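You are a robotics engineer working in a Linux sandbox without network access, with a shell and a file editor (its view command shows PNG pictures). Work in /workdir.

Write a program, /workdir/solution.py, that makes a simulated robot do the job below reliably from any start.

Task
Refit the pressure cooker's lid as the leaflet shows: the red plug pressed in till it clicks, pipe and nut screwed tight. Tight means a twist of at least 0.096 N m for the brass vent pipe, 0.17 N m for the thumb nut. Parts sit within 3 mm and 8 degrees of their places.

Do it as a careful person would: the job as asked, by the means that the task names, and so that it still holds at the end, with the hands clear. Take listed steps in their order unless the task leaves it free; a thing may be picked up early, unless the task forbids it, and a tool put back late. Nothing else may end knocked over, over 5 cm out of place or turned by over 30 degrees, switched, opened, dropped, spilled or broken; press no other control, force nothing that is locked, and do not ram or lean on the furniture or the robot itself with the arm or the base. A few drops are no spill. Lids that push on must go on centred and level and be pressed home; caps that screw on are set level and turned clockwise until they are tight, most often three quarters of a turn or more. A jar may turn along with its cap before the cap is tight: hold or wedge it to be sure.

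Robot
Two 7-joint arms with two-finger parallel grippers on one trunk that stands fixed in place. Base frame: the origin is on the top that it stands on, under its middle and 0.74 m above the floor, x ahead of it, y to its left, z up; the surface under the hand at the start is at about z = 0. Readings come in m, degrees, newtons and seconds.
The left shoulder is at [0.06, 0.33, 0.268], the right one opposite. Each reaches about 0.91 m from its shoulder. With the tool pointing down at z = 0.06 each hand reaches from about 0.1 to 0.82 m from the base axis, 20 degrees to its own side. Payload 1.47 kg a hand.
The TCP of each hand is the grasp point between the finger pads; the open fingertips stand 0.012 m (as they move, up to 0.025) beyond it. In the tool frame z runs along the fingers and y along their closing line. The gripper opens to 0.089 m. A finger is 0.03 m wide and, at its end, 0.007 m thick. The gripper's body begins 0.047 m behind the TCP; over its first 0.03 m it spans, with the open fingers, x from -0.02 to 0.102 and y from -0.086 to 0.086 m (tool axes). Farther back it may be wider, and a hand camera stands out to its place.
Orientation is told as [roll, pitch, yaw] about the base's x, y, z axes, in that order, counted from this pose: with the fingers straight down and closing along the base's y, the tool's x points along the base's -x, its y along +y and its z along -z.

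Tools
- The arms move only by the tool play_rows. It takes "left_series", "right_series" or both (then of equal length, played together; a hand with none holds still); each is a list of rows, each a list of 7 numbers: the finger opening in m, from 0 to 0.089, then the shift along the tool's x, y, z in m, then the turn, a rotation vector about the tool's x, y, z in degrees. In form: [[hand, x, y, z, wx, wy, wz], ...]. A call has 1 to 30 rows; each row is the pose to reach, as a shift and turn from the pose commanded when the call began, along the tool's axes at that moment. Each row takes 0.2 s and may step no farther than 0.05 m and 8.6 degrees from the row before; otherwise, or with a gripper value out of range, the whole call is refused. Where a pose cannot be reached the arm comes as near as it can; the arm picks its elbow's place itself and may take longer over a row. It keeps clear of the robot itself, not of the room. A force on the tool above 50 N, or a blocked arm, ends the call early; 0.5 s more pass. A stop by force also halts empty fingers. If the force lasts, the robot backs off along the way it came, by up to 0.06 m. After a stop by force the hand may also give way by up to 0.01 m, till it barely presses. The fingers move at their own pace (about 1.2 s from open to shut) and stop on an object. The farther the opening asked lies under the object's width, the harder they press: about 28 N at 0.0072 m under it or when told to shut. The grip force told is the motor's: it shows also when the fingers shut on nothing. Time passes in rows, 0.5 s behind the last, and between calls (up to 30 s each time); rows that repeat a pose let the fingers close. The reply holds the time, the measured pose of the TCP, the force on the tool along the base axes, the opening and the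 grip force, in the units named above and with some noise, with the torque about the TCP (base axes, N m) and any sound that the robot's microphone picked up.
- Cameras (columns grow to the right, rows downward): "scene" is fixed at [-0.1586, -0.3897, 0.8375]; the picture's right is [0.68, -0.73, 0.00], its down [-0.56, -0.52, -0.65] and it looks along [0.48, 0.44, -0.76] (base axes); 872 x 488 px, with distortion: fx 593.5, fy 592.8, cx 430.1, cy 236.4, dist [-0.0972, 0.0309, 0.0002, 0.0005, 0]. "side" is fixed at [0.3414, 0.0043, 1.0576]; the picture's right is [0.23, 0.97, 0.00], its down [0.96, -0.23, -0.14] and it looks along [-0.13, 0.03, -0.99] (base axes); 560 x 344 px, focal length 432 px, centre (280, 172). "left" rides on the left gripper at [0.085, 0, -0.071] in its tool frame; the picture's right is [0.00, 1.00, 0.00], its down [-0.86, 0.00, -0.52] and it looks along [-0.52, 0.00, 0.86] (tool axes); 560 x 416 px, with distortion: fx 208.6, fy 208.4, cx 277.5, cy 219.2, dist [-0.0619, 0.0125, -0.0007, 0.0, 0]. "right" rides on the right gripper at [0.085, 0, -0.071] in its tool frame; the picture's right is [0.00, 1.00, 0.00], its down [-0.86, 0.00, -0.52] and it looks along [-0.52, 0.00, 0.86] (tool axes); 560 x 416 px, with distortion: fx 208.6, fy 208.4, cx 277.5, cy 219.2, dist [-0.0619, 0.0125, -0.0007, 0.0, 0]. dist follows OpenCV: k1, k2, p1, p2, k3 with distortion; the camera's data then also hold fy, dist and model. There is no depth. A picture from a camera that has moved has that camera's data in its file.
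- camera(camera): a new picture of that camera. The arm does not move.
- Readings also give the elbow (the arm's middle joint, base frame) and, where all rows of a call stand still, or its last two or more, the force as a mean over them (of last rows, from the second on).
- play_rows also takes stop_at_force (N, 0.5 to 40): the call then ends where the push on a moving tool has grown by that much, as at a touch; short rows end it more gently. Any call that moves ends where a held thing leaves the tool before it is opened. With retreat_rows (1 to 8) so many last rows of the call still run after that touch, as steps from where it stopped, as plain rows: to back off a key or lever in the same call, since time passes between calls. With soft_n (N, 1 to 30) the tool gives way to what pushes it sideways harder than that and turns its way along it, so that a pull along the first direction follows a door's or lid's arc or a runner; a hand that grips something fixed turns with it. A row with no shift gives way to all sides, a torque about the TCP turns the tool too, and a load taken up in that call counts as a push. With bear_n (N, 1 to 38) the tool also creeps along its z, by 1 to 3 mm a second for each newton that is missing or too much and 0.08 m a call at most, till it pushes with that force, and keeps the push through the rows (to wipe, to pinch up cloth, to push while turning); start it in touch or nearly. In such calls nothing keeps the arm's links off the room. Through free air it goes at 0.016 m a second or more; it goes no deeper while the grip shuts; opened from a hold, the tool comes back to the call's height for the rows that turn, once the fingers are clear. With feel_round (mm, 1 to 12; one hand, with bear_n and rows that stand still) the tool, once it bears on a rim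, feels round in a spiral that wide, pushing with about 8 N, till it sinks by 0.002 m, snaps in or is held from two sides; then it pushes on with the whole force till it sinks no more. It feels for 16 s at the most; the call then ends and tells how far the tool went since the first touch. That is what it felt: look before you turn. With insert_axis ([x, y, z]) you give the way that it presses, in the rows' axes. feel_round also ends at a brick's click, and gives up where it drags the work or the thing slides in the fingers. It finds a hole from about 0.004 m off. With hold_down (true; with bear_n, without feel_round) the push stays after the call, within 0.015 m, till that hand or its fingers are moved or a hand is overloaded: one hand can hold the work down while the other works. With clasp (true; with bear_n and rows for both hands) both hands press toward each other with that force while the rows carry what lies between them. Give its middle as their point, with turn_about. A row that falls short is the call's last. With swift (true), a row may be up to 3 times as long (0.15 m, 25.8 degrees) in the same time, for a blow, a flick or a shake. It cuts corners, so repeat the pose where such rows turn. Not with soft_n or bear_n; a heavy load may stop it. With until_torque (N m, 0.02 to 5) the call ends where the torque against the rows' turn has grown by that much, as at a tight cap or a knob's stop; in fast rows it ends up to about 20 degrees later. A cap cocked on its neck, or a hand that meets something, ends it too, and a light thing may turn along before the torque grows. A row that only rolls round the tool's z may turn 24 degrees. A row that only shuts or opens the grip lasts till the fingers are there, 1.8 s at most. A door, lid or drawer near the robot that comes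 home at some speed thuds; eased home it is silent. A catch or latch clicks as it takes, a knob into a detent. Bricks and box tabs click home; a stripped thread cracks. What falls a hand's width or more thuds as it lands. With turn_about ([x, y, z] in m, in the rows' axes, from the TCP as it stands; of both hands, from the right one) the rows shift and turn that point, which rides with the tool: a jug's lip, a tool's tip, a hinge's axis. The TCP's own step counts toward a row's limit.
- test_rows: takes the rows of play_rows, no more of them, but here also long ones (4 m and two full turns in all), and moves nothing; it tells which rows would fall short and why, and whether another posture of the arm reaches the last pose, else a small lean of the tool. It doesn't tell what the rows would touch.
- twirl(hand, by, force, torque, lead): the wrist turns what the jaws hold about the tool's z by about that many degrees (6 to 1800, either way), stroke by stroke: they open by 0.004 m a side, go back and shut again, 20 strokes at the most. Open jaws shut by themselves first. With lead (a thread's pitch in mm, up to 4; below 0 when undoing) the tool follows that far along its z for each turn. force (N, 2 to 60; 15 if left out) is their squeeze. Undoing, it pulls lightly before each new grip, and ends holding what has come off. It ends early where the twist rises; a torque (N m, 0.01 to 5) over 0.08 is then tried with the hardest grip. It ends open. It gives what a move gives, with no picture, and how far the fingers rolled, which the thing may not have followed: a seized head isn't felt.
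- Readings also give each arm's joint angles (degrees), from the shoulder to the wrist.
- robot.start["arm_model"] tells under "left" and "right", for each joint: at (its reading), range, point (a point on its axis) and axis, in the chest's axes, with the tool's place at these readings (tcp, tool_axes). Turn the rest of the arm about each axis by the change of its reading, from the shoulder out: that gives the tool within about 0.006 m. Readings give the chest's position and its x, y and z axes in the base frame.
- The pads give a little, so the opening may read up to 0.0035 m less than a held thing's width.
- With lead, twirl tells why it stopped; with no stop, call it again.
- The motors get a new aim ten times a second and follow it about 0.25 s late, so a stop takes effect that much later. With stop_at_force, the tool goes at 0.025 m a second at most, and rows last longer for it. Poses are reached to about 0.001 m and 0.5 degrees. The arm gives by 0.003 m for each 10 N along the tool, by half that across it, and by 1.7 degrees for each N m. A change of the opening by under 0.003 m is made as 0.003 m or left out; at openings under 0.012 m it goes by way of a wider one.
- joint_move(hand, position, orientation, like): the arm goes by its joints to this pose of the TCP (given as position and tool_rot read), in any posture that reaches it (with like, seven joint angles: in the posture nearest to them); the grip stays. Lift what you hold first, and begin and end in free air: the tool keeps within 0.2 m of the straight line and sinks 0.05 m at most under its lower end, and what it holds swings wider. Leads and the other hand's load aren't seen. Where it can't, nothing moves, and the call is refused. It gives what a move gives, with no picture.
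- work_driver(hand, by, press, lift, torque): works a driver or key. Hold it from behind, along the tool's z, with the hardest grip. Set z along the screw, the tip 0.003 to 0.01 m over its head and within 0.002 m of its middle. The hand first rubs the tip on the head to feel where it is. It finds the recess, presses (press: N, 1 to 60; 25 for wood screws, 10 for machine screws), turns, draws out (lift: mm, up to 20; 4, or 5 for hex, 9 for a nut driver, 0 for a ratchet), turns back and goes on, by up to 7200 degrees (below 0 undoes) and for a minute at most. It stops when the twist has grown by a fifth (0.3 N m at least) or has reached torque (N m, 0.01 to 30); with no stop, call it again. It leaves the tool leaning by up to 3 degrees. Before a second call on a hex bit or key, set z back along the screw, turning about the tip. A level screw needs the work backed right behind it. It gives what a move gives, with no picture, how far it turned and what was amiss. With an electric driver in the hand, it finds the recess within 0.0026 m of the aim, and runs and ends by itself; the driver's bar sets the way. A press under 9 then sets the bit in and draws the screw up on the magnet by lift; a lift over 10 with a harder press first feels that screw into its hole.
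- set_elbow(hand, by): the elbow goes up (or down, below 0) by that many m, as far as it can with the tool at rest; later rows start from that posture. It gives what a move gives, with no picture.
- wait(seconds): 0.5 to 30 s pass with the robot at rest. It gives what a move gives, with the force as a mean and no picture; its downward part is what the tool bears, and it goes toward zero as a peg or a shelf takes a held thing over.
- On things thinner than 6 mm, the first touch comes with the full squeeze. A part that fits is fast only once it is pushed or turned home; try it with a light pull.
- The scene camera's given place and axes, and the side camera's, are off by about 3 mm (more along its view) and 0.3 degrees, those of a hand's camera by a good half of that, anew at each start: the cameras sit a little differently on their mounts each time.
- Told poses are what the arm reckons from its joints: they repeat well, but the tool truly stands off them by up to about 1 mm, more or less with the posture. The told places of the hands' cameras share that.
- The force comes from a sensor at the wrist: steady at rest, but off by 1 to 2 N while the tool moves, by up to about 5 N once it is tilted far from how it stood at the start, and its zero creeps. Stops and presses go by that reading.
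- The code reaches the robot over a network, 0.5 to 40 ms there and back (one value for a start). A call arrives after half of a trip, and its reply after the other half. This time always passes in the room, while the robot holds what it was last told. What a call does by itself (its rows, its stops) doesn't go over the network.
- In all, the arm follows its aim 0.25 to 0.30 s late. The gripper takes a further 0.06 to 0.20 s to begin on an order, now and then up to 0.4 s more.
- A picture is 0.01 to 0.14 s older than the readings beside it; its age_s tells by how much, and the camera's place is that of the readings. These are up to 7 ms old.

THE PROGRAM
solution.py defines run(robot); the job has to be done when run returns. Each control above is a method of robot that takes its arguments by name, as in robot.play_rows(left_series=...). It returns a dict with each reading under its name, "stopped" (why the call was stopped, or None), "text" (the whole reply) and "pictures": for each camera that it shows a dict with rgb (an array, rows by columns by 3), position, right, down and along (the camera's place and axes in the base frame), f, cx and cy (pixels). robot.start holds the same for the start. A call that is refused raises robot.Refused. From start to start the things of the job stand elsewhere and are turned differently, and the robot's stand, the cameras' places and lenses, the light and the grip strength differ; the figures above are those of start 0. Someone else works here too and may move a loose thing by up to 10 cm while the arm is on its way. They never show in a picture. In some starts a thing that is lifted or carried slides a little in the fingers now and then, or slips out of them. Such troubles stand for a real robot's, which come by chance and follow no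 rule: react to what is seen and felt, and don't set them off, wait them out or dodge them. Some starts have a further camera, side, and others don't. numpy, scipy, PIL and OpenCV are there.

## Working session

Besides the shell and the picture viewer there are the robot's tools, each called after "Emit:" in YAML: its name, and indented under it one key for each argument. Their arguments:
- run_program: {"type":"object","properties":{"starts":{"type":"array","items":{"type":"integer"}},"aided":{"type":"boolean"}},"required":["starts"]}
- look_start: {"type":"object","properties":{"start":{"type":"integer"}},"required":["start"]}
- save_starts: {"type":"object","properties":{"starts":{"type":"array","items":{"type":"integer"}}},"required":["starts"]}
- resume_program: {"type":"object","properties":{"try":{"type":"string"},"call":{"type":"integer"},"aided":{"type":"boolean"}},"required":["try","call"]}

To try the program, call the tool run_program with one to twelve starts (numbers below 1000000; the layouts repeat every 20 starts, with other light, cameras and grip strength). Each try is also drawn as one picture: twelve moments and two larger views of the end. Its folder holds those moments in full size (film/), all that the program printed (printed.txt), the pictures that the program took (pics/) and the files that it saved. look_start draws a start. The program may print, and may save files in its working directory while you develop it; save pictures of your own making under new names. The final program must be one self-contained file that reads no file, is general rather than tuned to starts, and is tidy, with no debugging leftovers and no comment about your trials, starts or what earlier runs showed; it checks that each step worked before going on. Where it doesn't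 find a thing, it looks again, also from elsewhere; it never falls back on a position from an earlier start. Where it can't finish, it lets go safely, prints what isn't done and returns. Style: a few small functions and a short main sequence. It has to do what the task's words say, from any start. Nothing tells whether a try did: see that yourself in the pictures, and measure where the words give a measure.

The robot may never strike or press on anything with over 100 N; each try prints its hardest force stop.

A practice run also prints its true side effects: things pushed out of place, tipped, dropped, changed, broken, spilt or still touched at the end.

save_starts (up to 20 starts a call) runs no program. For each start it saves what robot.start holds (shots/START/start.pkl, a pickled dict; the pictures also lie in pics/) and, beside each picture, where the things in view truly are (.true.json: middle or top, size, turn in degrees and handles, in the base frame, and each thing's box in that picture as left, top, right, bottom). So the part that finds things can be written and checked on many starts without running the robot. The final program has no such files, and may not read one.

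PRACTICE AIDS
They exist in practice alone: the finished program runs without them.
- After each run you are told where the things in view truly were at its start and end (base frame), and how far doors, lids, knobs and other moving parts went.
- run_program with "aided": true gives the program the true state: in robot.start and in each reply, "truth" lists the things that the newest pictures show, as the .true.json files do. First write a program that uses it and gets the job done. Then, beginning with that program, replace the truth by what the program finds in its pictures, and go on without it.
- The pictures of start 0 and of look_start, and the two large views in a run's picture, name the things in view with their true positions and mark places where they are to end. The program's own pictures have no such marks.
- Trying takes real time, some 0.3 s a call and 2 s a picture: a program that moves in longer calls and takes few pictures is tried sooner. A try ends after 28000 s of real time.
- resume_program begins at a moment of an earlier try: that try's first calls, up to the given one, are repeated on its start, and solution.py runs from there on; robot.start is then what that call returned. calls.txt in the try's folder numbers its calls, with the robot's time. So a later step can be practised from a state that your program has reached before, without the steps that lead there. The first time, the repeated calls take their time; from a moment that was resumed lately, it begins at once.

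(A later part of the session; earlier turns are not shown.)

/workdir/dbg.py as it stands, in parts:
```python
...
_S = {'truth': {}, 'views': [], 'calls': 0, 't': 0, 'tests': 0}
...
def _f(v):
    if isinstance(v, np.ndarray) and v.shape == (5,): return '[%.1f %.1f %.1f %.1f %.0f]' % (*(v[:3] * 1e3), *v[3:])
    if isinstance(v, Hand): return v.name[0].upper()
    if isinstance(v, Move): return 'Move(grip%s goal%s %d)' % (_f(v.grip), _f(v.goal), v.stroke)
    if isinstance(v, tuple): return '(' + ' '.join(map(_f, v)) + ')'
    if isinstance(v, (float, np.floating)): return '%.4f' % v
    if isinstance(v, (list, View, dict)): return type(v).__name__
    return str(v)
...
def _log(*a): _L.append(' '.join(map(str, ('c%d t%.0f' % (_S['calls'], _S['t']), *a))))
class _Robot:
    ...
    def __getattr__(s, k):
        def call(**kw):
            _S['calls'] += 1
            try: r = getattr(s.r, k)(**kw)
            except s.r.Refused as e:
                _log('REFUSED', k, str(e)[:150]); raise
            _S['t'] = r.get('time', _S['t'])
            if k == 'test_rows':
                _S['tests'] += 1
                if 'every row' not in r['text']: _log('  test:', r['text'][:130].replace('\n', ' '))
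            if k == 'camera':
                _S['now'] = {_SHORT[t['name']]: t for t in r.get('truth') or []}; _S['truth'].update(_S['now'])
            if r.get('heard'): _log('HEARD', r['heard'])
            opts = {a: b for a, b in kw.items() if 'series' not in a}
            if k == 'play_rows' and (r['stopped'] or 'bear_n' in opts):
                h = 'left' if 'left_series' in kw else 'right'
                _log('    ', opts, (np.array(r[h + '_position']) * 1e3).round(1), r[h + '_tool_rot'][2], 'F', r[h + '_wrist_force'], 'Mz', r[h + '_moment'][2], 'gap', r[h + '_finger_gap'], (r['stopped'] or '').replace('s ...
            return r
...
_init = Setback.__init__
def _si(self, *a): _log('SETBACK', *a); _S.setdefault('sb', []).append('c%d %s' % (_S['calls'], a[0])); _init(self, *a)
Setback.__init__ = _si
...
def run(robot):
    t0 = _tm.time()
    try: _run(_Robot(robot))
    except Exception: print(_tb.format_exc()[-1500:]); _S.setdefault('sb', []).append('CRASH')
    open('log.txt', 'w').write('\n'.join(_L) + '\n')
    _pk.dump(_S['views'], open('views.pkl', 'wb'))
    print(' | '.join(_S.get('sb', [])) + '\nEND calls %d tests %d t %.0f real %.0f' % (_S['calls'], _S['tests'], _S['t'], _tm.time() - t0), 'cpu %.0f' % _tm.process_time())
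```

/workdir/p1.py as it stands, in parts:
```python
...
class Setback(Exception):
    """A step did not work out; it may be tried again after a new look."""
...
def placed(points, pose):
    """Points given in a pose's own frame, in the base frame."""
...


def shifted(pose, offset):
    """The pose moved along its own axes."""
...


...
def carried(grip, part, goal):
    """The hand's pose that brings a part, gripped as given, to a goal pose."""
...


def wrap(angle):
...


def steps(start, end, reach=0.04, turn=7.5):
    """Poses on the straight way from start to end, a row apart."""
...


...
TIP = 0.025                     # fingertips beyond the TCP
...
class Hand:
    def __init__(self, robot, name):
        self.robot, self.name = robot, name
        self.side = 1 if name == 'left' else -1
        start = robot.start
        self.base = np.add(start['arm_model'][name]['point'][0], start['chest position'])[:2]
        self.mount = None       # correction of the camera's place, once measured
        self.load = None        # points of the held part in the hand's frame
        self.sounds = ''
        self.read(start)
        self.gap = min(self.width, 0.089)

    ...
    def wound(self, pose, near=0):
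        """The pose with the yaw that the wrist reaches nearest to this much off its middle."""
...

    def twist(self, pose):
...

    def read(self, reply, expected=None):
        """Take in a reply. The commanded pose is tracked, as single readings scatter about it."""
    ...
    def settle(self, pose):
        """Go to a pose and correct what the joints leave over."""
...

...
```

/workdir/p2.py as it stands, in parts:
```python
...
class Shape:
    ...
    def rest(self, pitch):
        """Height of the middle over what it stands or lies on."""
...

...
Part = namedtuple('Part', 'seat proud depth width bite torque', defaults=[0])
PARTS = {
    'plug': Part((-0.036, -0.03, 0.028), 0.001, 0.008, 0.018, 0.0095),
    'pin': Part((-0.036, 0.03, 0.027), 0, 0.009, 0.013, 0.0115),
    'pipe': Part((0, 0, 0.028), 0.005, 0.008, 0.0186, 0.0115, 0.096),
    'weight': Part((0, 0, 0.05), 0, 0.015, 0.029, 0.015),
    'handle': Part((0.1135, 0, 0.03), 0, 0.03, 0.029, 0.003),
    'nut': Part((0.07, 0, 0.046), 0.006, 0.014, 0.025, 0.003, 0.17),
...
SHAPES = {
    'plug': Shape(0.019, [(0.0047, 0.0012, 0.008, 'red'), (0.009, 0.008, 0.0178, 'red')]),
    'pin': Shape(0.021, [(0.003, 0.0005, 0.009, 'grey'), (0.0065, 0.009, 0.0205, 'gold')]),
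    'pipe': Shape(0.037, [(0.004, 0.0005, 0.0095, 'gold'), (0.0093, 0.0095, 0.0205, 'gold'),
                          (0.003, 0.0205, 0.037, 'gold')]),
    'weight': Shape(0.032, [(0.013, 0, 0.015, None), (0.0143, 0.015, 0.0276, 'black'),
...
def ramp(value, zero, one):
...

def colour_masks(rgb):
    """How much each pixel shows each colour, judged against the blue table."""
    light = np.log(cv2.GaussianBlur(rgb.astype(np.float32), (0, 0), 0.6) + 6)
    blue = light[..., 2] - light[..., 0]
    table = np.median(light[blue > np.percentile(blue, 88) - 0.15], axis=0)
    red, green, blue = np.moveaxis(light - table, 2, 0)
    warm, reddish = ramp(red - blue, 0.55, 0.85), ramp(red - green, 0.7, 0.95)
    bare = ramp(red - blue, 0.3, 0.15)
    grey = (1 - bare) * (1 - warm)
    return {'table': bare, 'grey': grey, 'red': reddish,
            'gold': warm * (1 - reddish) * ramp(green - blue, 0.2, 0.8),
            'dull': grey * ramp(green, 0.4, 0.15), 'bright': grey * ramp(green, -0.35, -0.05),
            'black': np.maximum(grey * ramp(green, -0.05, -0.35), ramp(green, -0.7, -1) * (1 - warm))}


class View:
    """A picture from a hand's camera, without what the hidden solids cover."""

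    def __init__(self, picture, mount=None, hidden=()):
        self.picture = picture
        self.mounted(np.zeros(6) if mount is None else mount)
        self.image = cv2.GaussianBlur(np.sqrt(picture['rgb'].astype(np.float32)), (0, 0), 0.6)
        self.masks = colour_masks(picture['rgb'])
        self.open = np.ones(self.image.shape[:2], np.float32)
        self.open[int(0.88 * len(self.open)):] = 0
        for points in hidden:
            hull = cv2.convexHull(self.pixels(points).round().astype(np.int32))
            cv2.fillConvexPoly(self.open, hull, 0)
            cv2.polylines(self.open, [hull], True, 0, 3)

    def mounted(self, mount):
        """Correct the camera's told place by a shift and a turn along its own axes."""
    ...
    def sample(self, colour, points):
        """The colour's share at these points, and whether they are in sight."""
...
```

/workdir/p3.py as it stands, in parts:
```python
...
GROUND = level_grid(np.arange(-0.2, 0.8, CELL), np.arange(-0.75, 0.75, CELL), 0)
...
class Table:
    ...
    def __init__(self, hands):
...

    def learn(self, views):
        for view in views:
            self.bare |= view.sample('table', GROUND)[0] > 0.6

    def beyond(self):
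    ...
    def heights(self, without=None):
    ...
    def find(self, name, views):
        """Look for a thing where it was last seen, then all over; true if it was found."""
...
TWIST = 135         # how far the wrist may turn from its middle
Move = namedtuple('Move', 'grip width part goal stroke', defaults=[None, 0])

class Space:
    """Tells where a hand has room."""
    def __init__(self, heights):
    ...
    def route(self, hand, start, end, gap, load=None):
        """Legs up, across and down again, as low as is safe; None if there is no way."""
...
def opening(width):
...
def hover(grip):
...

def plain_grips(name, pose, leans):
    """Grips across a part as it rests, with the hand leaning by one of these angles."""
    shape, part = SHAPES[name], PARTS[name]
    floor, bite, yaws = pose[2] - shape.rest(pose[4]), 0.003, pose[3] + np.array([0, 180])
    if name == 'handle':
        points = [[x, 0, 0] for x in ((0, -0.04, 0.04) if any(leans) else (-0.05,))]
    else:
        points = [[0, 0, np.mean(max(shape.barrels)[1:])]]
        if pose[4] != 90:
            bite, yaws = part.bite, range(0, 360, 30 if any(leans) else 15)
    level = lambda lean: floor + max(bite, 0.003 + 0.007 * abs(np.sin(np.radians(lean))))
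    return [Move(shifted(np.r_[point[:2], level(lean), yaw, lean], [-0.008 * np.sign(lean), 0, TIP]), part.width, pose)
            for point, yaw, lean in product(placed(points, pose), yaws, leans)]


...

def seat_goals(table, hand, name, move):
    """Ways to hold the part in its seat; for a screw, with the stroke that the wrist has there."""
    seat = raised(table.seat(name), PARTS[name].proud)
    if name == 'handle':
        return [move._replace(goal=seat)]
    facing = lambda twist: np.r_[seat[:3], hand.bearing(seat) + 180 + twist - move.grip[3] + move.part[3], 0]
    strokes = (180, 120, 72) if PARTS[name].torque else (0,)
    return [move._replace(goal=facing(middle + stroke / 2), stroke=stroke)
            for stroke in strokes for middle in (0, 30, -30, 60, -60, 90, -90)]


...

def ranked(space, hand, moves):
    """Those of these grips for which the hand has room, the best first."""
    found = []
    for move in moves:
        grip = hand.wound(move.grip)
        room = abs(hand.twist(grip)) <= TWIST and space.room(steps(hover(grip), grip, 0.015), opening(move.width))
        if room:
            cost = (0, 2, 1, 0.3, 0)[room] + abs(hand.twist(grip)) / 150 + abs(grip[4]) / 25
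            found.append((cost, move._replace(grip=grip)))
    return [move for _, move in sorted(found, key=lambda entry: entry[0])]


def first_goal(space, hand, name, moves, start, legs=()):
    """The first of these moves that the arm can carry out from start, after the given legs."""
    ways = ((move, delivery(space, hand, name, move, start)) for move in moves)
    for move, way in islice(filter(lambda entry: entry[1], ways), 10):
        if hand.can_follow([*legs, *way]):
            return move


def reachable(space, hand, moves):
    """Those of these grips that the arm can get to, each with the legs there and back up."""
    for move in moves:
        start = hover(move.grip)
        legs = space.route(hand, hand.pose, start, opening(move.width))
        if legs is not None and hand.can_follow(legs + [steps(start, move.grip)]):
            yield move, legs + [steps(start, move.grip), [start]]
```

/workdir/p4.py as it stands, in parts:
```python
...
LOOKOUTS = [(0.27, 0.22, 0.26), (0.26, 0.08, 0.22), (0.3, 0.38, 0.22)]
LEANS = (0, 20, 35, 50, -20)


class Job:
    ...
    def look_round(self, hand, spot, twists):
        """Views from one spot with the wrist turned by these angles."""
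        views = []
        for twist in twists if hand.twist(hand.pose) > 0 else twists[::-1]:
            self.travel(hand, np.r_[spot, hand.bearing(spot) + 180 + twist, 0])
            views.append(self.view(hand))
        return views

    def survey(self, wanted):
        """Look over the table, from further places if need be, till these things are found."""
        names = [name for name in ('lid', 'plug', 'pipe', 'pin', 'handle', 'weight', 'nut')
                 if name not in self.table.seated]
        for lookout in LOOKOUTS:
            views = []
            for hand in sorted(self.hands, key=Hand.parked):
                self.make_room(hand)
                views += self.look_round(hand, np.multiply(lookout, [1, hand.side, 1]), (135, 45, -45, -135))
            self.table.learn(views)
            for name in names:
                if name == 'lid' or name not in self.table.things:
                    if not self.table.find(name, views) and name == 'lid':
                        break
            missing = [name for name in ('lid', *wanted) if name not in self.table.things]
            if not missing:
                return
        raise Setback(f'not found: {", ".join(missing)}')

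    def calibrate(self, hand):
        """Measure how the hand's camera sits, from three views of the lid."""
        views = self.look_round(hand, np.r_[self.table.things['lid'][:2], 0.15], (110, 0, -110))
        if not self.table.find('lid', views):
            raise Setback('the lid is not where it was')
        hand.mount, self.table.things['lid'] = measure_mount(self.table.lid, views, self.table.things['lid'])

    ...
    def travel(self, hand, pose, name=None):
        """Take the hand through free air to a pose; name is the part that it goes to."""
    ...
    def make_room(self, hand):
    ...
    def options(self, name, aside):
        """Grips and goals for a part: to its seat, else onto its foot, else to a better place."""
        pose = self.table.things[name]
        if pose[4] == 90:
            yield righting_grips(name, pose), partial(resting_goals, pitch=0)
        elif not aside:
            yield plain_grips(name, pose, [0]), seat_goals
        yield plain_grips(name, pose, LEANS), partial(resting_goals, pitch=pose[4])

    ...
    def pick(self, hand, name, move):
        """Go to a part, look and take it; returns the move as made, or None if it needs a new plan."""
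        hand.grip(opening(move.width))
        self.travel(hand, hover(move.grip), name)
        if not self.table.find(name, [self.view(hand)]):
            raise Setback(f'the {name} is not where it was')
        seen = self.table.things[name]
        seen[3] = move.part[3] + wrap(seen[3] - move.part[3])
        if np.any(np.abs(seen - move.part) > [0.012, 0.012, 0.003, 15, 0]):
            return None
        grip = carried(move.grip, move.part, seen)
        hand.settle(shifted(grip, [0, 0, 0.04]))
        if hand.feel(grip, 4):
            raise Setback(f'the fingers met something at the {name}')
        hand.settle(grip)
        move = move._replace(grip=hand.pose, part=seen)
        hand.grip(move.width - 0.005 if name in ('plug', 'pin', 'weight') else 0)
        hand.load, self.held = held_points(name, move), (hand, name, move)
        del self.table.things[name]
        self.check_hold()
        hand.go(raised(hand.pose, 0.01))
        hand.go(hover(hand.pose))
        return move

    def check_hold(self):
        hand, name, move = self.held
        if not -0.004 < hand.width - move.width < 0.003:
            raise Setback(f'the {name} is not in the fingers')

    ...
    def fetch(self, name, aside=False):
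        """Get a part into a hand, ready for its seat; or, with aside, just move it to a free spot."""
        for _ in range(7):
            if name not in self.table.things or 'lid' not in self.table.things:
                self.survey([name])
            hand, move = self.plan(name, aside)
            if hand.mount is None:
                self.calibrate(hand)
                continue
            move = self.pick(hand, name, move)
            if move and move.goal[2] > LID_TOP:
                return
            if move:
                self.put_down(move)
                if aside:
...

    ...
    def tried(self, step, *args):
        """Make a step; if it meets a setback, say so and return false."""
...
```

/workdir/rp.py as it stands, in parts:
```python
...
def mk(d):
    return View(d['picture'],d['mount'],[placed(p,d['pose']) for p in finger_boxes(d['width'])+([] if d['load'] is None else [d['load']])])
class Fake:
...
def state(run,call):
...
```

View /workdir/v/a.png

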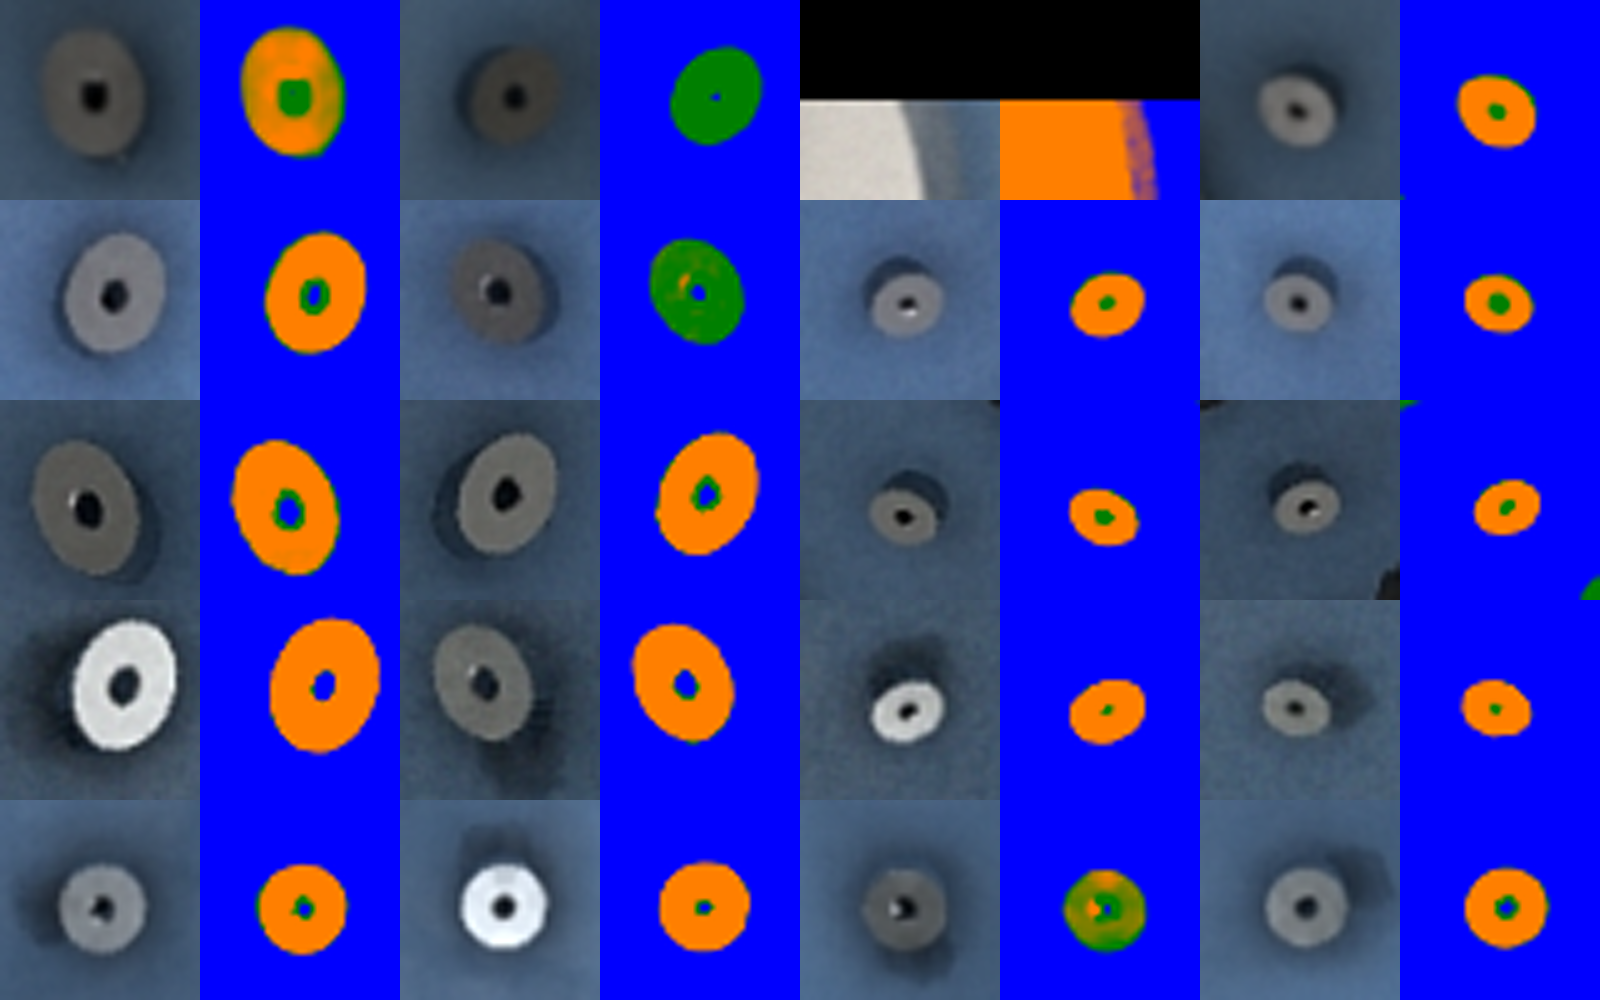

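```bash
cd /workdir && python3 - <<'EOF'
s=open('p2.py').read()
s=s.replace("'bright': grey * ramp(green, -0.35, -0.05)","'bright': grey * ramp(green, -0.85, -0.45)")
s=s.replace("'handle': Part((0.1135, 0, 0.03), 0, 0.03, 0.029, 0.003),","'handle': Part((0.1135, 0, 0.03), 0, 0.03, 0.028, 0.003),")
open('p2.py','w').write(s)

s=open('p3.py').read()
s=s.replace("Move = namedtuple('Move', 'grip width part goal stroke', defaults=[None, 0])",
"""# A part's way from where it is to a goal: the grip, the part's width there and the fingers' opening.
Move = namedtuple('Move', 'grip width gap part goal stroke', defaults=[None, 0])""")
a=s.index("def plain_grips("); b=s.index("def seat_goals(")
s=s[:a]+'''def holds(name, pose, centred):
    """Where the fingers' middle may be on a part, with the width that they then span."""
    shape, width = SHAPES[name], PARTS[name].width
    if name == 'handle':
        return [([-0.05, 0, 0], width)] + [([x, 0, 0], 0.031) for x in (0, -0.025, 0.04) if not centred]
    widest = np.mean(max(shape.barrels)[1:])
    nozzle = [([0, 0, widest + 0.023], 0.006)] * bool(name == 'pipe' and pose[4] == 90)
    return [([0, 0, widest], width)] + nozzle


def plain_grips(name, pose, centred):
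    """Grips across a part as it rests: upright and centred, or also leaning and shifted."""
    shape, moves = SHAPES[name], []
    floor, bite, yaws = pose[2] - shape.rest(pose[4]), 0.003, pose[3] + np.array([0, 180])
    if name != 'handle' and pose[4] != 90:
        bite, yaws = PARTS[name].bite, range(0, 360, 15 if centred else 30)
    leans = [(0, 0)] if centred else [(0, 0), (0, 0.009), (0, -0.009), (20, -0.008), (35, -0.008),
                                      (50, -0.008), (-20, 0.008)]
    for (point, width), yaw, (lean, shift) in product(holds(name, pose, centred), yaws, leans):
        level = floor + max(bite, 0.003 + 0.007 * abs(np.sin(np.radians(lean))))
        grip = shifted(np.r_[placed(point, pose)[:2], level, yaw, lean], [shift, 0, TIP])
        if width > 0.01 or not shift:
            moves += [Move(grip, width, gap, pose) for gap in (opening(width), opening(width) - 0.008)]
    return moves


def righting_grips(name, pose):
    """Grips on the top end of a lying part, leaning so that the hand can stand it on its foot."""
    shape = SHAPES[name]
    along, width, lean = (0.035, 0.006, 50) if name == 'pipe' else (0.0195, PARTS[name].width, 55)
    corner = placed([shape.radius - 0.002, 0, along - shape.height / 2], pose)
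    return [Move(shifted(np.r_[corner, pose[3], lean], [-0.015, 0, TIP]), width, opening(width), pose)]


'''+s[b:]
a=s.index("def ranked("); b=s.index("def first_goal(")
s=s[:a]+'''def ranked(space, hand, moves):
    """Those of these grips for which the hand has room, the best first."""
    found = []
    for move in moves:
        grip = hand.wound(move.grip)
        room = abs(hand.twist(grip)) <= TWIST and space.room(steps(hover(grip), grip, 0.015), move.gap)
        if room:
            cost = ((0, 2, 1, 0.3, 0)[room] + abs(hand.twist(grip)) / 150 + abs(grip[4]) / 25
                    + 140 * (opening(move.width) - move.gap) + 20 * np.linalg.norm(grip[:2] - move.part[:2]))
            found.append((cost, move._replace(grip=grip)))
    return [move for _, move in sorted(found, key=lambda entry: entry[0])]


'''+s[b:]
s=s.replace("legs = space.route(hand, hand.pose, start, opening(move.width))","legs = space.route(hand, hand.pose, start, move.gap)")
open('p3.py','w').write(s)
EOF
grep -n "opening(" p3.py p4.py; cat kin.py | head -60
```

```text
p3.py:159:def opening(width):
p3.py:189:            moves += [Move(grip, width, gap, pose) for gap in (opening(width), opening(width) - 0.008)]
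p3.py:198:    return [Move(shifted(np.r_[corner, pose[3], lean], [-0.015, 0, TIP]), width, opening(width), pose)]
p3.py:230:    if not space.room(turn + steps(down, over, 0.02) + steps(down, hover(down), 0.02), opening(move.width)):
p3.py:246:                    + 140 * (opening(move.width) - move.gap) + 20 * np.linalg.norm(grip[:2] - move.part[:2]))
p4.py:120:        hand.grip(opening(move.width))
p4.py:149:        hand.grip(max(opening(move.width), min(hand.width + 0.01, 0.089)))
p4.py:302:        hand.grip(opening(move.width))
import numpy as np, pickle
from scipy.spatial.transform import Rotation as Rot
from base import rpy2R,R2rpy
def rot(axis,a):
    K=np.array([[0,-axis[2],axis[1]],[axis[2],0,-axis[0]],[-axis[1],axis[0],0]])
    return np.eye(3)+np.sin(a)*K+(1-np.cos(a))*K@K
class Kin:
    def __init__(s,start,name):
        m=start['arm_model'][name]; C=np.array(start['chest axes']).T; c=np.array(start['chest position'])
        s.at=np.array(m['at']); s.rng=np.array(m['range']); s.pt=np.array(m['point'])@C.T+c
        s.ax=np.array(m['axis'])@C.T; s.ax/=np.linalg.norm(s.ax,axis=1)[:,None]
        s.tcp=C@m['tcp']+c; s.R=C@np.array(m['tool_axes']).T
    def fk(s,q):
        R=np.eye(3); t=np.zeros(3); P=[];A=[]
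        for p,a,d in zip(s.pt,s.ax,np.radians(q-s.at)):
            P.append(R@p+t); A.append(R@a); Q=rot(a,d); t=t+R@(p-Q@p); R=R@Q
        return R@s.tcp+t,R@s.R,np.array(P),np.array(A)
    def step(s,q,p,R,n=3,bias=None):
        for _ in range(n):
            p0,R0,P,A=s.fk(q); J=np.r_[np.cross(A,p0-P).T,A.T]
            e=np.r_[p-p0,Rot.from_matrix(R@R0.T).as_rotvec()]
            dq=J.T@np.linalg.solve(J@J.T+1e-6*np.eye(6),e); q=q+np.degrees(dq)
        return q
    def line(s,q,p,R,n=40):
        p0,R0,_,_=s.fk(q); w=Rot.from_matrix(R0.T@R).as_rotvec()
        for k in range(1,n+1): q=s.step(q,p0+(p-p0)*k/n,R0@Rot.from_rotvec(w*k/n).as_matrix(),2)
        return q
if __name__=='__main__':
    np.set_printoptions(precision=1,suppress=True)
    st=pickle.load(open('shots/0/start.pkl','rb'))
    K=Kin(st,'left'); q=K.at.copy()
    for yaw in (0,45,90,180):
        q=K.line(q,np.array([0.33,0.08,0.16]),rpy2R([0,0,yaw])); print(q)
    print('''obs [  74.8  -16.8  -31.2  143.7  -11.1   51.3 -128.4] [ 67.3 -15.7 -23.9 143.8  -8.1  50.9 -85.7] [ 62.8 -15.3 -19.6 143.8  -6.5  50.9 -42.1] [ 52.1 -14.6  -9.2 144.   -2.9  50.4  44.9]''')
    K=Kin(st,'right'); q=K.at.copy()
    q=K.line(q,np.array([0.3,-0.42,0.3]),rpy2R([0,0,0])); print(q,'obs [51.4, -69.6, -38.7, 138.4, -36.8, 102.9, -153.7]')
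    for n in ('left','right'):
        K=Kin(st,n); p,R,P,A=K.fk(np.zeros(7)); np.set_printoptions(precision=4); print(p,R,P,A,sep='\n')
```

```bash
cd /workdir && python3 - <<'EOF'
s=open('p1.py').read()
s=s.replace("        self.mount = None       # correction of the camera's place, once measured\n        self.load = None        # points of the held part in the hand's frame",
"        self.mount = np.zeros(6)    # correction of the camera's place, once measured\n        self.load = None            # points of the held part in the hand's frame")
open('p1.py','w').write(s)
s=open('p2.py').read()
s=s.replace("def __init__(self, picture, mount=None, hidden=()):","def __init__(self, picture, mount, hidden=()):")
s=s.replace("self.mounted(np.zeros(6) if mount is None else mount)","self.mounted(mount)")
open('p2.py','w').write(s)
s=open('p3.py').read()
s=s.replace('''    def learn(self, views):
        for view in views:
            self.bare |= view.sample('table', GROUND)[0] > 0.6
''','''    def learn(self, views, afresh=False):
        self.bare &= not afresh
        for view in views:
            self.bare |= view.sample('table', GROUND)[0] > 0.6
''')
s=s.replace('''            found.append((cost, move._replace(grip=grip)))
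    return [move for _, move in sorted(found, key=lambda entry: entry[0])]
''','''            found.append((cost, move._replace(grip=grip)))
    best = {}
    for _, move in sorted(found, key=lambda entry: entry[0]):
        best.setdefault((*move.grip[3:].round(), move.width), move)
    return list(best.values())
''')
s=s.replace('"""Those of these grips for which the hand has room, the best first."""','"""Of these grips, the best with room for each way to hold the hand; the very best first."""')
open('p3.py','w').write(s)

s=open('p4.py').read()
s=s.replace("LEANS = (0, 20, 35, 50, -20)\n","")
a=s.index("    def survey("); b=s.index("    def calibrate(")
s=s[:a]+'''    def survey(self, wanted):
        """Look over the table, from further places if need be, till these things are found."""
        table, views = self.table, {}
        for lookout in LOOKOUTS:
            for hand in sorted(self.hands, key=Hand.parked):
                spot = np.multiply(lookout, [1, hand.side, 1])
                views.update(dict.fromkeys(self.look_round(hand, spot, (135, 45, -45, -135)), hand))
            table.learn(views, afresh=True)
            if table.find('lid', views):
                for hand in sorted(self.hands, key=Hand.parked):
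                    hand.mount.any() or self.tried(self.calibrate, hand)
            if 'lid' in table.things:
                for view, hand in views.items():
                    view.mounted(hand.mount)
                table.learn(views, afresh=True)
                for name in ('plug', 'pipe', 'pin', 'handle', 'weight', 'nut'):
                    name in table.seated or table.find(name, views)
            missing = [name for name in ('lid', *wanted) if name not in table.things]
            if not missing:
                return
        raise Setback(f'not found: {", ".join(missing)}')

'''+s[b:]
s=s.replace('''        """Views from one spot with the wrist turned by these angles."""
        views = []
''','''        """Views from one spot with the wrist turned by these angles."""
        self.make_room(hand)
        views = []
''')
s=s.replace("yield plain_grips(name, pose, [0]), seat_goals","yield plain_grips(name, pose, centred=True), seat_goals")
s=s.replace("yield plain_grips(name, pose, LEANS), partial","yield plain_grips(name, pose, centred=False), partial")
a=s.index("        hand.grip(opening(move.width))\n        self.travel(hand, hover(move.grip), name)"); b=s.index("        hand.settle(shifted(grip, [0, 0, 0.04]))")
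s=s[:a]+'''        hand.grip(move.gap)
        self.travel(hand, hover(move.grip), name)
        views = [self.view(hand)]
        self.table.learn(views)
        if not self.table.find(name, views):
            raise Setback(f'the {name} is not where it was')
        seen = self.table.things[name]
        seen[3] = move.part[3] + wrap(seen[3] - move.part[3])
        grip = carried(move.grip, move.part, seen)
        if (np.any(np.abs(seen - move.part) > [0.012, 0.012, 0.003, 15, 0])
                or not Space(self.table.heights(name)).room(steps(hover(grip), grip, 0.015), move.gap)):
            return None
'''+s[b:]
s=s.replace("hand.grip(max(opening(move.width), min(hand.width + 0.01, 0.089)))","hand.grip(np.clip(hand.width + 0.006, move.gap, 0.089))")
s=s.replace("if not -0.004 < hand.width - move.width < 0.003:","if abs(hand.width - move.width) > 0.004:")
s=s.replace("            if hand.mount is None:\n","            if not hand.mount.any():\n")
open('p4.py','w').write(s)
s=open('rp.py').read()
s=s.replace("View(d['picture'],d['mount'],","View(d['picture'],np.zeros(6) if d['mount'] is None else d['mount'],")
open('rp.py','w').write(s)
s=open('sv.py').read()
s=s.replace("View(d['picture'],d['mount'],","View(d['picture'],np.zeros(6) if d['mount'] is None else d['mount'],")
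open('sv.py','w').write(s)
s=open('dbg.py').read()
s=s.replace("return 'Move(grip%s goal%s %d)' % (_f(v.grip), _f(v.goal), v.stroke)","return 'Move(grip%s w%.0f/%.0f goal%s %d)' % (_f(v.grip), v.width * 1e3, v.gap * 1e3, _f(v.goal), v.stroke)")
s=s.replace("def _si(self, *a): _log('SETBACK', *a);","def _si(self, *a): _log('SETBACK', *a, _S.get('w'));")
s=s.replace("            if r.get('heard'):","            _S['w'] = (r.get('left_finger_gap'), r.get('right_finger_gap'))\n            if r.get('heard'):")
s=s.replace("print(' | '.join(_S.get('sb', [])) + '\\nEND","print('END")
open('dbg.py','w').write(s)
EOF
cat > t20.py <<'EOF'
from rp import *
import time
for run,c in (('024_start4',113),('024_start12',172)):
    job=state(run,c); 
    if '12' in run: job.table.things['pipe'][:2]=[.243,.339]
    sp=Space(job.table.heights('pipe'))
    for hand in job.hands:
        for grips,goals in job.options('pipe',False):
            t=time.time(); print(hand.name,len(grips),[(m.grip.round(3).tolist(),m.width,round(m.gap,3)) for m in ranked(sp,hand,grips)],time.time()-t)
    for grips,goals in job.options('weight',False):
        t=time.time(); print(len(grips),len(ranked(sp,hand,grips)),time.time()-t)
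EOF
python3 t20.py
```

```text
left 1 [] 0.0009930133819580078
left 32 [([0.21, 0.201, 0.028, 116.07, 0.0], 0.006, 0.026), ([0.216, 0.188, 0.028, 116.07, 0.0], 0.0186, 0.025), ([0.216, 0.187, 0.032, 116.07, 35.0], 0.0186, 0.025), ([0.219, 0.181, 0.032, 116.07, 20.0], 0.0186, 0.025)] 0.04813551902770996
right 1 [] 4.9114227294921875e-05
right 32 [([0.21, 0.201, 0.028, 296.07, 0.0], 0.006, 0.026), ([0.216, 0.188, 0.028, 296.07, 0.0], 0.0186, 0.025), ([0.219, 0.181, 0.032, 296.07, -20.0], 0.0186, 0.025)] 0.05311775207519531
48 18 0.1098480224609375
168 45 0.3989229202270508
left 1 [] 4.76837158203125e-05
left 32 [([0.26, 0.33, 0.028, 151.68, 0.0], 0.006, 0.026), ([0.248, 0.336, 0.028, 151.68, 0.0], 0.0186, 0.033), ([0.239, 0.341, 0.032, 151.68, 20.0], 0.0186, 0.033), ([0.241, 0.34, 0.032, 151.68, -20.0], 0.0186, 0.033)] 0.016367673873901367
right 1 [] 0.00028634071350097656
right 32 [([0.26, 0.33, 0.028, 331.68, 0.0], 0.006, 0.026), ([0.248, 0.336, 0.028, 331.68, 0.0], 0.0186, 0.033), ([0.26, 0.33, 0.028, 151.68, 0.0], 0.006, 0.026), ([0.248, 0.336, 0.028, 151.68, 0.0], 0.0186, 0.033), ([0.239, 0.341, 0.032, 331.68, -20.0], 0.0186, 0.033), ([0.239, 0.341, 0.032, 151.68, 20.0], 0.0186, 0.033), ([0.247, 0.337, 0.032, 331.68, 35.0], 0.0186, 0.033), ([0.241, 0.34, 0.032, 331.68, 20.0], 0.0186, 0.033), ([0.241, 0.34, 0.032, 151.68, -20.0], 0.0186, 0.033)] 0.0358278751373291
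1 0 0.00037217140197753906
28 9 0.03098773956298828
```

```bash
cd /workdir && ./mk.sh p1.py p2.py p3.py p4.py dbg.py && python3 -c "import solution"
```

```text
(no output)
```

Emit:
run_program:
  starts: [1,2,3,4,5,6,7,8,9,11,12,13]
  aided: true

```text
start 1: the program ran to its end; ended at 662 s after 449 calls; force stops 0; side effects: none; picture: runs/025_start1/film.png
truly, at the start (base frame, m): small cooker lid middle [0.276, 0.037, 0.03], turned -69.0 degrees; yellow pressure pin middle [0.226, 0.513, 0.011], turned 132.0 degrees; valve weight middle [0.092, 0.019, 0.016], turned -94.0 degrees; black lid handle middle [0.335, -0.27, 0.008], turned -34.0 degrees; red safety plug middle [0.24, 0.245, 0.01], turned 42.0 degrees; brass vent pipe middle [0.301, 0.303, 0.01], turned 26.0 degrees; thumb nut middle [0.146, -0.131, 0.007], turned -70.0 degrees; leaflet middle [0.523, 0.026, 0.133], turned -88.0 degrees; valve board middle [0.18, 0.32, 0.009], turned -90.0 degrees
truly, at the end (base frame, m): small cooker lid middle [0.278, 0.037, 0.03], turned -73.0 degrees; yellow pressure pin middle [0.296, 0.08, 0.038], turned 31.0 degrees; valve weight middle [0.278, 0.036, 0.066], turned -88.0 degrees; black lid handle middle [0.313, -0.071, 0.038], turned -72.0 degrees; red safety plug middle [0.238, 0.062, 0.038], turned 11.0 degrees; brass vent pipe middle [0.278, 0.037, 0.047], turned 146.0 degrees; thumb nut middle [0.299, -0.03, 0.053], turned 8.0 degrees
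The lid is refitted.
END calls 449 tests 18 t 662 real 1077 cpu 26

start 2: the program ran to its end; ended at 1483 s after 1065 calls; force stops 0; side effects: cooker nut is still touched; picture: runs/025_start2/film.png
truly, at the start (base frame, m): small cooker lid middle [0.219, -0.011, 0.03], turned -34.0 degrees; yellow pressure pin middle [0.458, 0.173, 0.011], turned 97.0 degrees; valve weight middle [0.151, 0.241, 0.016], turned -131.0 degrees; black lid handle middle [0.226, -0.208, 0.008], turned 28.0 degrees; red safety plug middle [0.393, 0.094, 0.01], turned 16.0 degrees; brass vent pipe middle [0.467, 0.087, 0.01], turned 43.0 degrees; thumb nut middle [0.185, -0.392, 0.007], turned -152.0 degrees; valve board middle [0.28, 0.22, 0.009], turned -90.0 degrees; leaflet middle [0.624, -0.109, 0.133], turned -92.0 degrees
truly, at the end (base frame, m): small cooker lid middle [0.221, -0.015, 0.03], turned -43.0 degrees; yellow pressure pin middle [0.215, 0.031, 0.038], turned 25.0 degrees; valve weight middle [0.221, -0.015, 0.066], turned -76.0 degrees; black lid handle middle [0.303, -0.093, 0.036], turned -43.0 degrees; red safety plug middle [0.174, -0.013, 0.038], turned -34.0 degrees; brass vent pipe middle [0.221, -0.015, 0.047], turned 152.0 degrees; thumb nut middle [0.3, -0.62, 0.324], turned 144.0 degrees
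Setback: the handle has slid in the fingers
Setback: the handle has slid in the fingers
Setback: the handle has slid in the fingers
Setback: the right hand did not get through: stopped in row 5 (right hand): the held thing left the tool; the commanded pose is now the measured one
Setback: the nut does not go into its seat
Setback: the nut does not get tight
Setback: the nut does not get tight
Setback: the nut does not get tight
Not done: nut.
END calls 1065 tests 119 t 1483 real 3079 cpu 53

start 3: the program ran to its end; ended at 469 s after 333 calls; force stops 0; side effects: none; picture: runs/025_start3/film.png
truly, at the start (base frame, m): small cooker lid middle [0.255, -0.092, 0.03], turned 153.0 degrees; yellow pressure pin middle [0.047, -0.102, 0.011], turned 38.0 degrees; valve weight middle [0.314, 0.088, 0.016], turned -30.0 degrees; black lid handle middle [0.214, -0.373, 0.008], turned 31.0 degrees; red safety plug middle [0.384, 0.091, 0.01], turned -93.0 degrees; brass vent pipe middle [0.118, 0.085, 0.01], turned -19.0 degrees; thumb nut middle [0.374, -0.369, 0.007], turned -173.0 degrees; leaflet middle [0.534, -0.1, 0.133], turned -90.0 degrees; valve board middle [0.18, 0.17, 0.009], turned -90.0 degrees
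truly, at the end (base frame, m): 
Setback: the plug is not in the fingers
Setback: the left hand did not get through: stopped in row 9 (left hand): the held thing left the tool; the commanded pose is now the measured one
Setback: the plug is not in the fingers
Setback: no good grip on the plug
Setback: the plug is not in the fingers
Not done: plug, pin, pipe, weight, handle, nut.
END calls 333 tests 30 t 469 real 558 cpu 30

start 4: the program ran to its end; ended at 425 s after 261 calls; force stops 0; side effects: none; picture: runs/025_start4/film.png
truly, at the start (base frame, m): small cooker lid middle [0.393, -0.11, 0.03], turned -145.0 degrees; yellow pressure pin middle [0.195, -0.092, 0.011], turned -37.0 degrees; valve weight middle [0.303, 0.317, 0.016], turned -132.0 degrees; black lid handle middle [0.45, -0.399, 0.008], turned 87.0 degrees; red safety plug middle [0.167, -0.034, 0.01], turned -33.0 degrees; brass vent pipe middle [0.218, 0.185, 0.01], turned 112.0 degrees; thumb nut middle [0.34, -0.281, 0.007], turned -132.0 degrees; leaflet middle [0.634, -0.15, 0.133], turned -90.0 degrees; valve board middle [0.28, 0.12, 0.009], turned -90.0 degrees
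truly, at the end (base frame, m): small cooker lid middle [0.393, -0.11, 0.03], turned -145.0 degrees; yellow pressure pin middle [0.195, -0.092, 0.011], turned -37.0 degrees; valve weight middle [0.303, 0.317, 0.016], turned -132.0 degrees; black lid handle middle [0.45, -0.399, 0.008], turned 87.0 degrees; red safety plug middle [0.238, -0.088, 0.01], turned 176.0 degrees; brass vent pipe middle [0.218, 0.185, 0.01], turned 112.0 degrees; thumb nut middle [0.34, -0.281, 0.007], turned -132.0 degrees
Setback: the plug is not in the fingers
Setback: the plug is not in the fingers
Setback: the plug is not in the fingers
Setback: the plug is not in the fingers
Setback: the plug is not in the fingers
Not done: plug, pin, pipe, weight, handle, nut.
END calls 261 tests 10 t 425 real 491 cpu 39

start 5: the program ran to its end; ended at 241 s after 159 calls; force stops 0; side effects: none; picture: runs/025_start5/film.png
truly, at the start (base frame, m): small cooker lid middle [0.339, 0.082, 0.03], turned 83.0 degrees; yellow pressure pin middle [0.07, 0.121, 0.011], turned 139.0 degrees; valve weight middle [0.179, 0.094, 0.016], turned 166.0 degrees; black lid handle middle [0.231, -0.146, 0.008], turned 104.0 degrees; red safety plug middle [0.294, 0.41, 0.01], turned -139.0 degrees; brass vent pipe middle [0.161, 0.285, 0.01], turned -86.0 degrees; thumb nut middle [0.396, -0.127, 0.007], turned 51.0 degrees; leaflet middle [0.578, 0.047, 0.133], turned -93.0 degrees; valve board middle [0.23, 0.32, 0.009], turned -90.0 degrees
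truly, at the end (base frame, m): small cooker lid middle [0.339, 0.082, 0.03], turned 83.0 degrees; yellow pressure pin middle [0.259, -0.15, 0.006], turned 88.0 degrees; valve weight middle [0.179, 0.094, 0.016], turned 166.0 degrees; black lid handle middle [0.231, -0.146, 0.008], turned 104.0 degrees; red safety plug middle [0.364, 0.042, 0.038], turned 170.0 degrees; brass vent pipe middle [0.161, 0.285, 0.01], turned -86.0 degrees; thumb nut middle [0.396, -0.127, 0.007], turned 51.0 degrees
Setback: the left hand did not get through: stopped in row 9 (left hand): the held thing left the tool; the commanded pose is now the measured one
Setback: the pin is not where it was
Setback: the pin is out of reach
Setback: the pin is out of reach
Setback: the pin is out of reach
Not done: pin, pipe, weight, handle, nut.
END calls 159 tests 7 t 241 real 325 cpu 22

start 6: the program ran to its end; ended at 640 s after 459 calls; force stops 0; side effects: none; picture: runs/025_start6/film.png
truly, at the start (base frame, m): small cooker lid middle [0.175, -0.117, 0.03], turned -178.0 degrees; yellow pressure pin middle [0.458, 0.066, 0.011], turned 92.0 degrees; valve weight middle [0.134, 0.027, 0.016], turned -178.0 degrees; black lid handle middle [0.369, -0.182, 0.008], turned -146.0 degrees; red safety plug middle [0.311, -0.044, 0.01], turned 12.0 degrees; brass vent pipe middle [0.284, 0.351, 0.01], turned -168.0 degrees; thumb nut middle [0.415, -0.062, 0.007], turned 9.0 degrees; valve board middle [0.28, 0.22, 0.009], turned -90.0 degrees; leaflet middle [0.618, -0.061, 0.133], turned -92.0 degrees
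truly, at the end (base frame, m): small cooker lid middle [0.174, -0.119, 0.03], turned -180.0 degrees; yellow pressure pin middle [0.211, -0.149, 0.038], turned 50.0 degrees; valve weight middle [0.174, -0.119, 0.066], turned 106.0 degrees; black lid handle middle [0.061, -0.12, 0.038], turned -180.0 degrees; red safety plug middle [0.21, -0.089, 0.038], turned 1.0 degrees; brass vent pipe middle [0.174, -0.119, 0.047], turned 114.0 degrees; thumb nut middle [0.104, -0.119, 0.053], turned 146.0 degrees
Setback: the left hand did not get through: out of reach
The lid is refitted.
END calls 459 tests 18 t 640 real 1077 cpu 27

start 7: the program ran to its end; ended at 911 s after 574 calls; force stops 0; side effects: none; picture: runs/025_start7/film.png
truly, at the start (base frame, m): small cooker lid middle [0.175, -0.02, 0.03], turned -74.0 degrees; yellow pressure pin middle [0.321, -0.08, 0.011], turned 138.0 degrees; valve weight middle [0.373, -0.049, 0.016], turned 57.0 degrees; black lid handle middle [0.51, -0.219, 0.008], turned 171.0 degrees; red safety plug middle [0.408, 0.202, 0.01], turned -59.0 degrees; brass vent pipe middle [0.166, 0.165, 0.01], turned 146.0 degrees; thumb nut middle [0.364, -0.166, 0.007], turned 173.0 degrees; leaflet middle [0.602, 0.053, 0.133], turned -86.0 degrees; valve board middle [0.28, 0.22, 0.009], turned -90.0 degrees
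truly, at the end (base frame, m): small cooker lid middle [0.174, -0.02, 0.03], turned -86.0 degrees; yellow pressure pin middle [0.201, 0.018, 0.038], turned 148.0 degrees; valve weight middle [0.307, -0.092, 0.016], turned 169.0 degrees; black lid handle middle [0.51, -0.219, 0.008], turned 171.0 degrees; red safety plug middle [0.141, 0.013, 0.038], turned -73.0 degrees; brass vent pipe middle [0.174, -0.02, 0.047], turned 67.0 degrees; thumb nut middle [0.364, -0.166, 0.007], turned 173.0 degrees
Setback: the left hand did not get through: out of reach
Setback: the left hand did not get through: out of reach
Setback: the left hand did not get through: stopped in row 2 (left hand): the held thing left the tool; the commanded pose is now the measured one
Setback: the weight is not where it was
Setback: not found: weight
Setback: not found: weight
Setback: not found: weight
Not done: weight, handle, nut.
END calls 574 tests 21 t 911 real 1284 cpu 77

start 8: the program ran to its end; ended at 674 s after 455 calls; force stops 0; side effects: none; picture: runs/025_start8/film.png
truly, at the start (base frame, m): small cooker lid middle [0.381, -0.095, 0.03], turned 79.0 degrees; yellow pressure pin middle [0.35, 0.05, 0.011], turned 33.0 degrees; valve weight middle [0.227, 0.349, 0.016], turned -58.0 degrees; black lid handle middle [0.059, -0.111, 0.008], turned 14.0 degrees; red safety plug middle [0.436, 0.086, 0.01], turned -2.0 degrees; brass vent pipe middle [0.434, 0.173, 0.01], turned -152.0 degrees; thumb nut middle [0.454, -0.273, 0.007], turned -111.0 degrees; valve board middle [0.28, 0.22, 0.009], turned -90.0 degrees; leaflet middle [0.606, -0.061, 0.133], turned -90.0 degrees
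truly, at the end (base frame, m): small cooker lid middle [0.378, -0.095, 0.03], turned 75.0 degrees; yellow pressure pin middle [0.34, -0.122, 0.038], turned 16.0 degrees; valve weight middle [0.378, -0.094, 0.066], turned -160.0 degrees; black lid handle middle [0.406, 0.015, 0.038], turned 75.0 degrees; red safety plug middle [0.397, -0.137, 0.038], turned -29.0 degrees; brass vent pipe middle [0.378, -0.095, 0.047], turned 141.0 degrees; thumb nut middle [0.396, -0.027, 0.053], turned 29.0 degrees
The lid is refitted.
END calls 455 tests 38 t 674 real 1051 cpu 26

start 9: the program ran to its end; ended at 723 s after 527 calls; force stops 0; side effects: none; picture: runs/025_start9/film.png
truly, at the start (base frame, m): small cooker lid middle [0.285, 0.054, 0.03], turned -90.0 degrees; yellow pressure pin middle [0.166, 0.021, 0.011], turned 6.0 degrees; valve weight middle [0.427, 0.079, 0.016], turned 111.0 degrees; black lid handle middle [0.266, -0.208, 0.008], turned -94.0 degrees; red safety plug middle [0.138, 0.19, 0.01], turned 103.0 degrees; brass vent pipe middle [0.264, 0.386, 0.01], turned -13.0 degrees; thumb nut middle [0.249, -0.324, 0.007], turned 89.0 degrees; leaflet middle [0.574, -0.03, 0.133], turned -88.0 degrees; valve board middle [0.23, 0.27, 0.009], turned -90.0 degrees
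truly, at the end (base frame, m): small cooker lid middle [0.289, 0.054, 0.03], turned -103.0 degrees; yellow pressure pin middle [0.326, 0.082, 0.038], turned 26.0 degrees; valve weight middle [0.289, 0.054, 0.066], turned 129.0 degrees; black lid handle middle [0.265, -0.057, 0.038], turned -102.0 degrees; red safety plug middle [0.268, 0.095, 0.038], turned -175.0 degrees; brass vent pipe middle [0.289, 0.054, 0.047], turned 112.0 degrees; thumb nut middle [0.274, -0.015, 0.053], turned -130.0 degrees
Setback: the left hand did not get through: stopped in row 6 (left hand): the held thing left the tool; the commanded pose is now the measured one
The lid is refitted.
END calls 527 tests 68 t 723 real 1194 cpu 31

start 11: the program ran to its end; ended at 305 s after 249 calls; force stops 0; side effects: none; picture: runs/025_start11/film.png
truly, at the start (base frame, m): small cooker lid middle [0.324, 0.031, 0.03], turned -87.0 degrees; yellow pressure pin middle [0.162, 0.354, 0.011], turned 180.0 degrees; valve weight middle [0.316, 0.259, 0.016], turned -37.0 degrees; black lid handle middle [0.161, -0.145, 0.008], turned -173.0 degrees; red safety plug middle [0.318, 0.156, 0.01], turned 21.0 degrees; brass vent pipe middle [0.112, 0.13, 0.01], turned -91.0 degrees; thumb nut middle [0.372, -0.155, 0.007], turned 133.0 degrees; leaflet middle [0.566, -0.046, 0.133], turned -95.0 degrees; valve board middle [0.23, 0.32, 0.009], turned -90.0 degrees
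truly, at the end (base frame, m): small cooker lid middle [0.325, 0.03, 0.03], turned -87.0 degrees; yellow pressure pin middle [0.162, 0.355, 0.011], turned 177.0 degrees; valve weight middle [0.316, 0.259, 0.016], turned -37.0 degrees; black lid handle middle [0.161, -0.145, 0.008], turned -173.0 degrees; red safety plug middle [0.294, 0.065, 0.038], turned 61.0 degrees; brass vent pipe middle [0.112, 0.13, 0.01], turned -91.0 degrees; thumb nut middle [0.372, -0.155, 0.007], turned 133.0 degrees
Setback: the left hand did not get through: out of reach
Setback: the left hand did not get through: out of reach
Setback: the left hand did not get through: out of reach
Setback: the left hand did not get through: out of reach
Setback: the left hand did not get through: out of reach
Not done: pin, pipe, weight, handle, nut.
END calls 249 tests 48 t 305 real 391 cpu 30

start 12: the program ran to its end; ended at 287 s after 216 calls; force stops 0; side effects: none; picture: runs/025_start12/film.png
truly, at the start (base frame, m): small cooker lid middle [0.253, 0.078, 0.03], turned -88.0 degrees; yellow pressure pin middle [0.339, 0.211, 0.011], turned -26.0 degrees; valve weight middle [0.278, 0.217, 0.016], turned -157.0 degrees; black lid handle middle [0.126, -0.112, 0.008], turned -16.0 degrees; red safety plug middle [0.298, 0.267, 0.01], turned -7.0 degrees; brass vent pipe middle [0.244, 0.339, 0.01], turned -32.0 degrees; thumb nut middle [0.253, -0.063, 0.007], turned 161.0 degrees; leaflet middle [0.478, 0.068, 0.133], turned -94.0 degrees; valve board middle [0.18, 0.32, 0.009], turned -90.0 degrees
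truly, at the end (base frame, m): small cooker lid middle [0.255, 0.078, 0.03], turned -88.0 degrees; yellow pressure pin middle [0.283, 0.115, 0.038], turned -26.0 degrees; valve weight middle [0.278, 0.217, 0.016], turned -157.0 degrees; black lid handle middle [0.126, -0.112, 0.008], turned -16.0 degrees; red safety plug middle [0.223, 0.113, 0.038], turned -120.0 degrees; brass vent pipe middle [0.244, 0.339, 0.01], turned -32.0 degrees
Setback: no free way for the right hand
Setback: the left hand did not get through: out of reach
Setback: the left hand did not get through: out of reach
Setback: the left hand did not get through: out of reach
Setback: the left hand did not get through: out of reach
Setback: the left hand did not get through: out of reach
Not done: pipe, weight, handle, nut.
END calls 216 tests 14 t 287 real 374 cpu 32

start 13: the program ran to its end; ended at 689 s after 427 calls; force stops 0; side effects: none; picture: runs/025_start13/film.png
truly, at the start (base frame, m): small cooker lid middle [0.226, -0.117, 0.03], turned -74.0 degrees; yellow pressure pin middle [0.266, 0.059, 0.011], turned -176.0 degrees; valve weight middle [0.311, 0.277, 0.016], turned -14.0 degrees; black lid handle middle [-0.01, -0.187, 0.008], turned -107.0 degrees; red safety plug middle [0.114, 0.127, 0.01], turned -97.0 degrees; brass vent pipe middle [0.286, 0.168, 0.01], turned -20.0 degrees; thumb nut middle [0.374, -0.104, 0.007], turned 7.0 degrees; leaflet middle [0.527, -0.014, 0.133], turned -91.0 degrees; valve board middle [0.18, 0.27, 0.009], turned -90.0 degrees
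truly, at the end (base frame, m): 
Setback: the pin is not in the fingers
Setback: the pin is not in the fingers
Setback: the pin is not in the fingers
Setback: the pin is not in the fingers
Setback: the pin is not in the fingers
Not done: pin, pipe, weight, handle, nut.
END calls 427 tests 12 t 689 real 868 cpu 77
```

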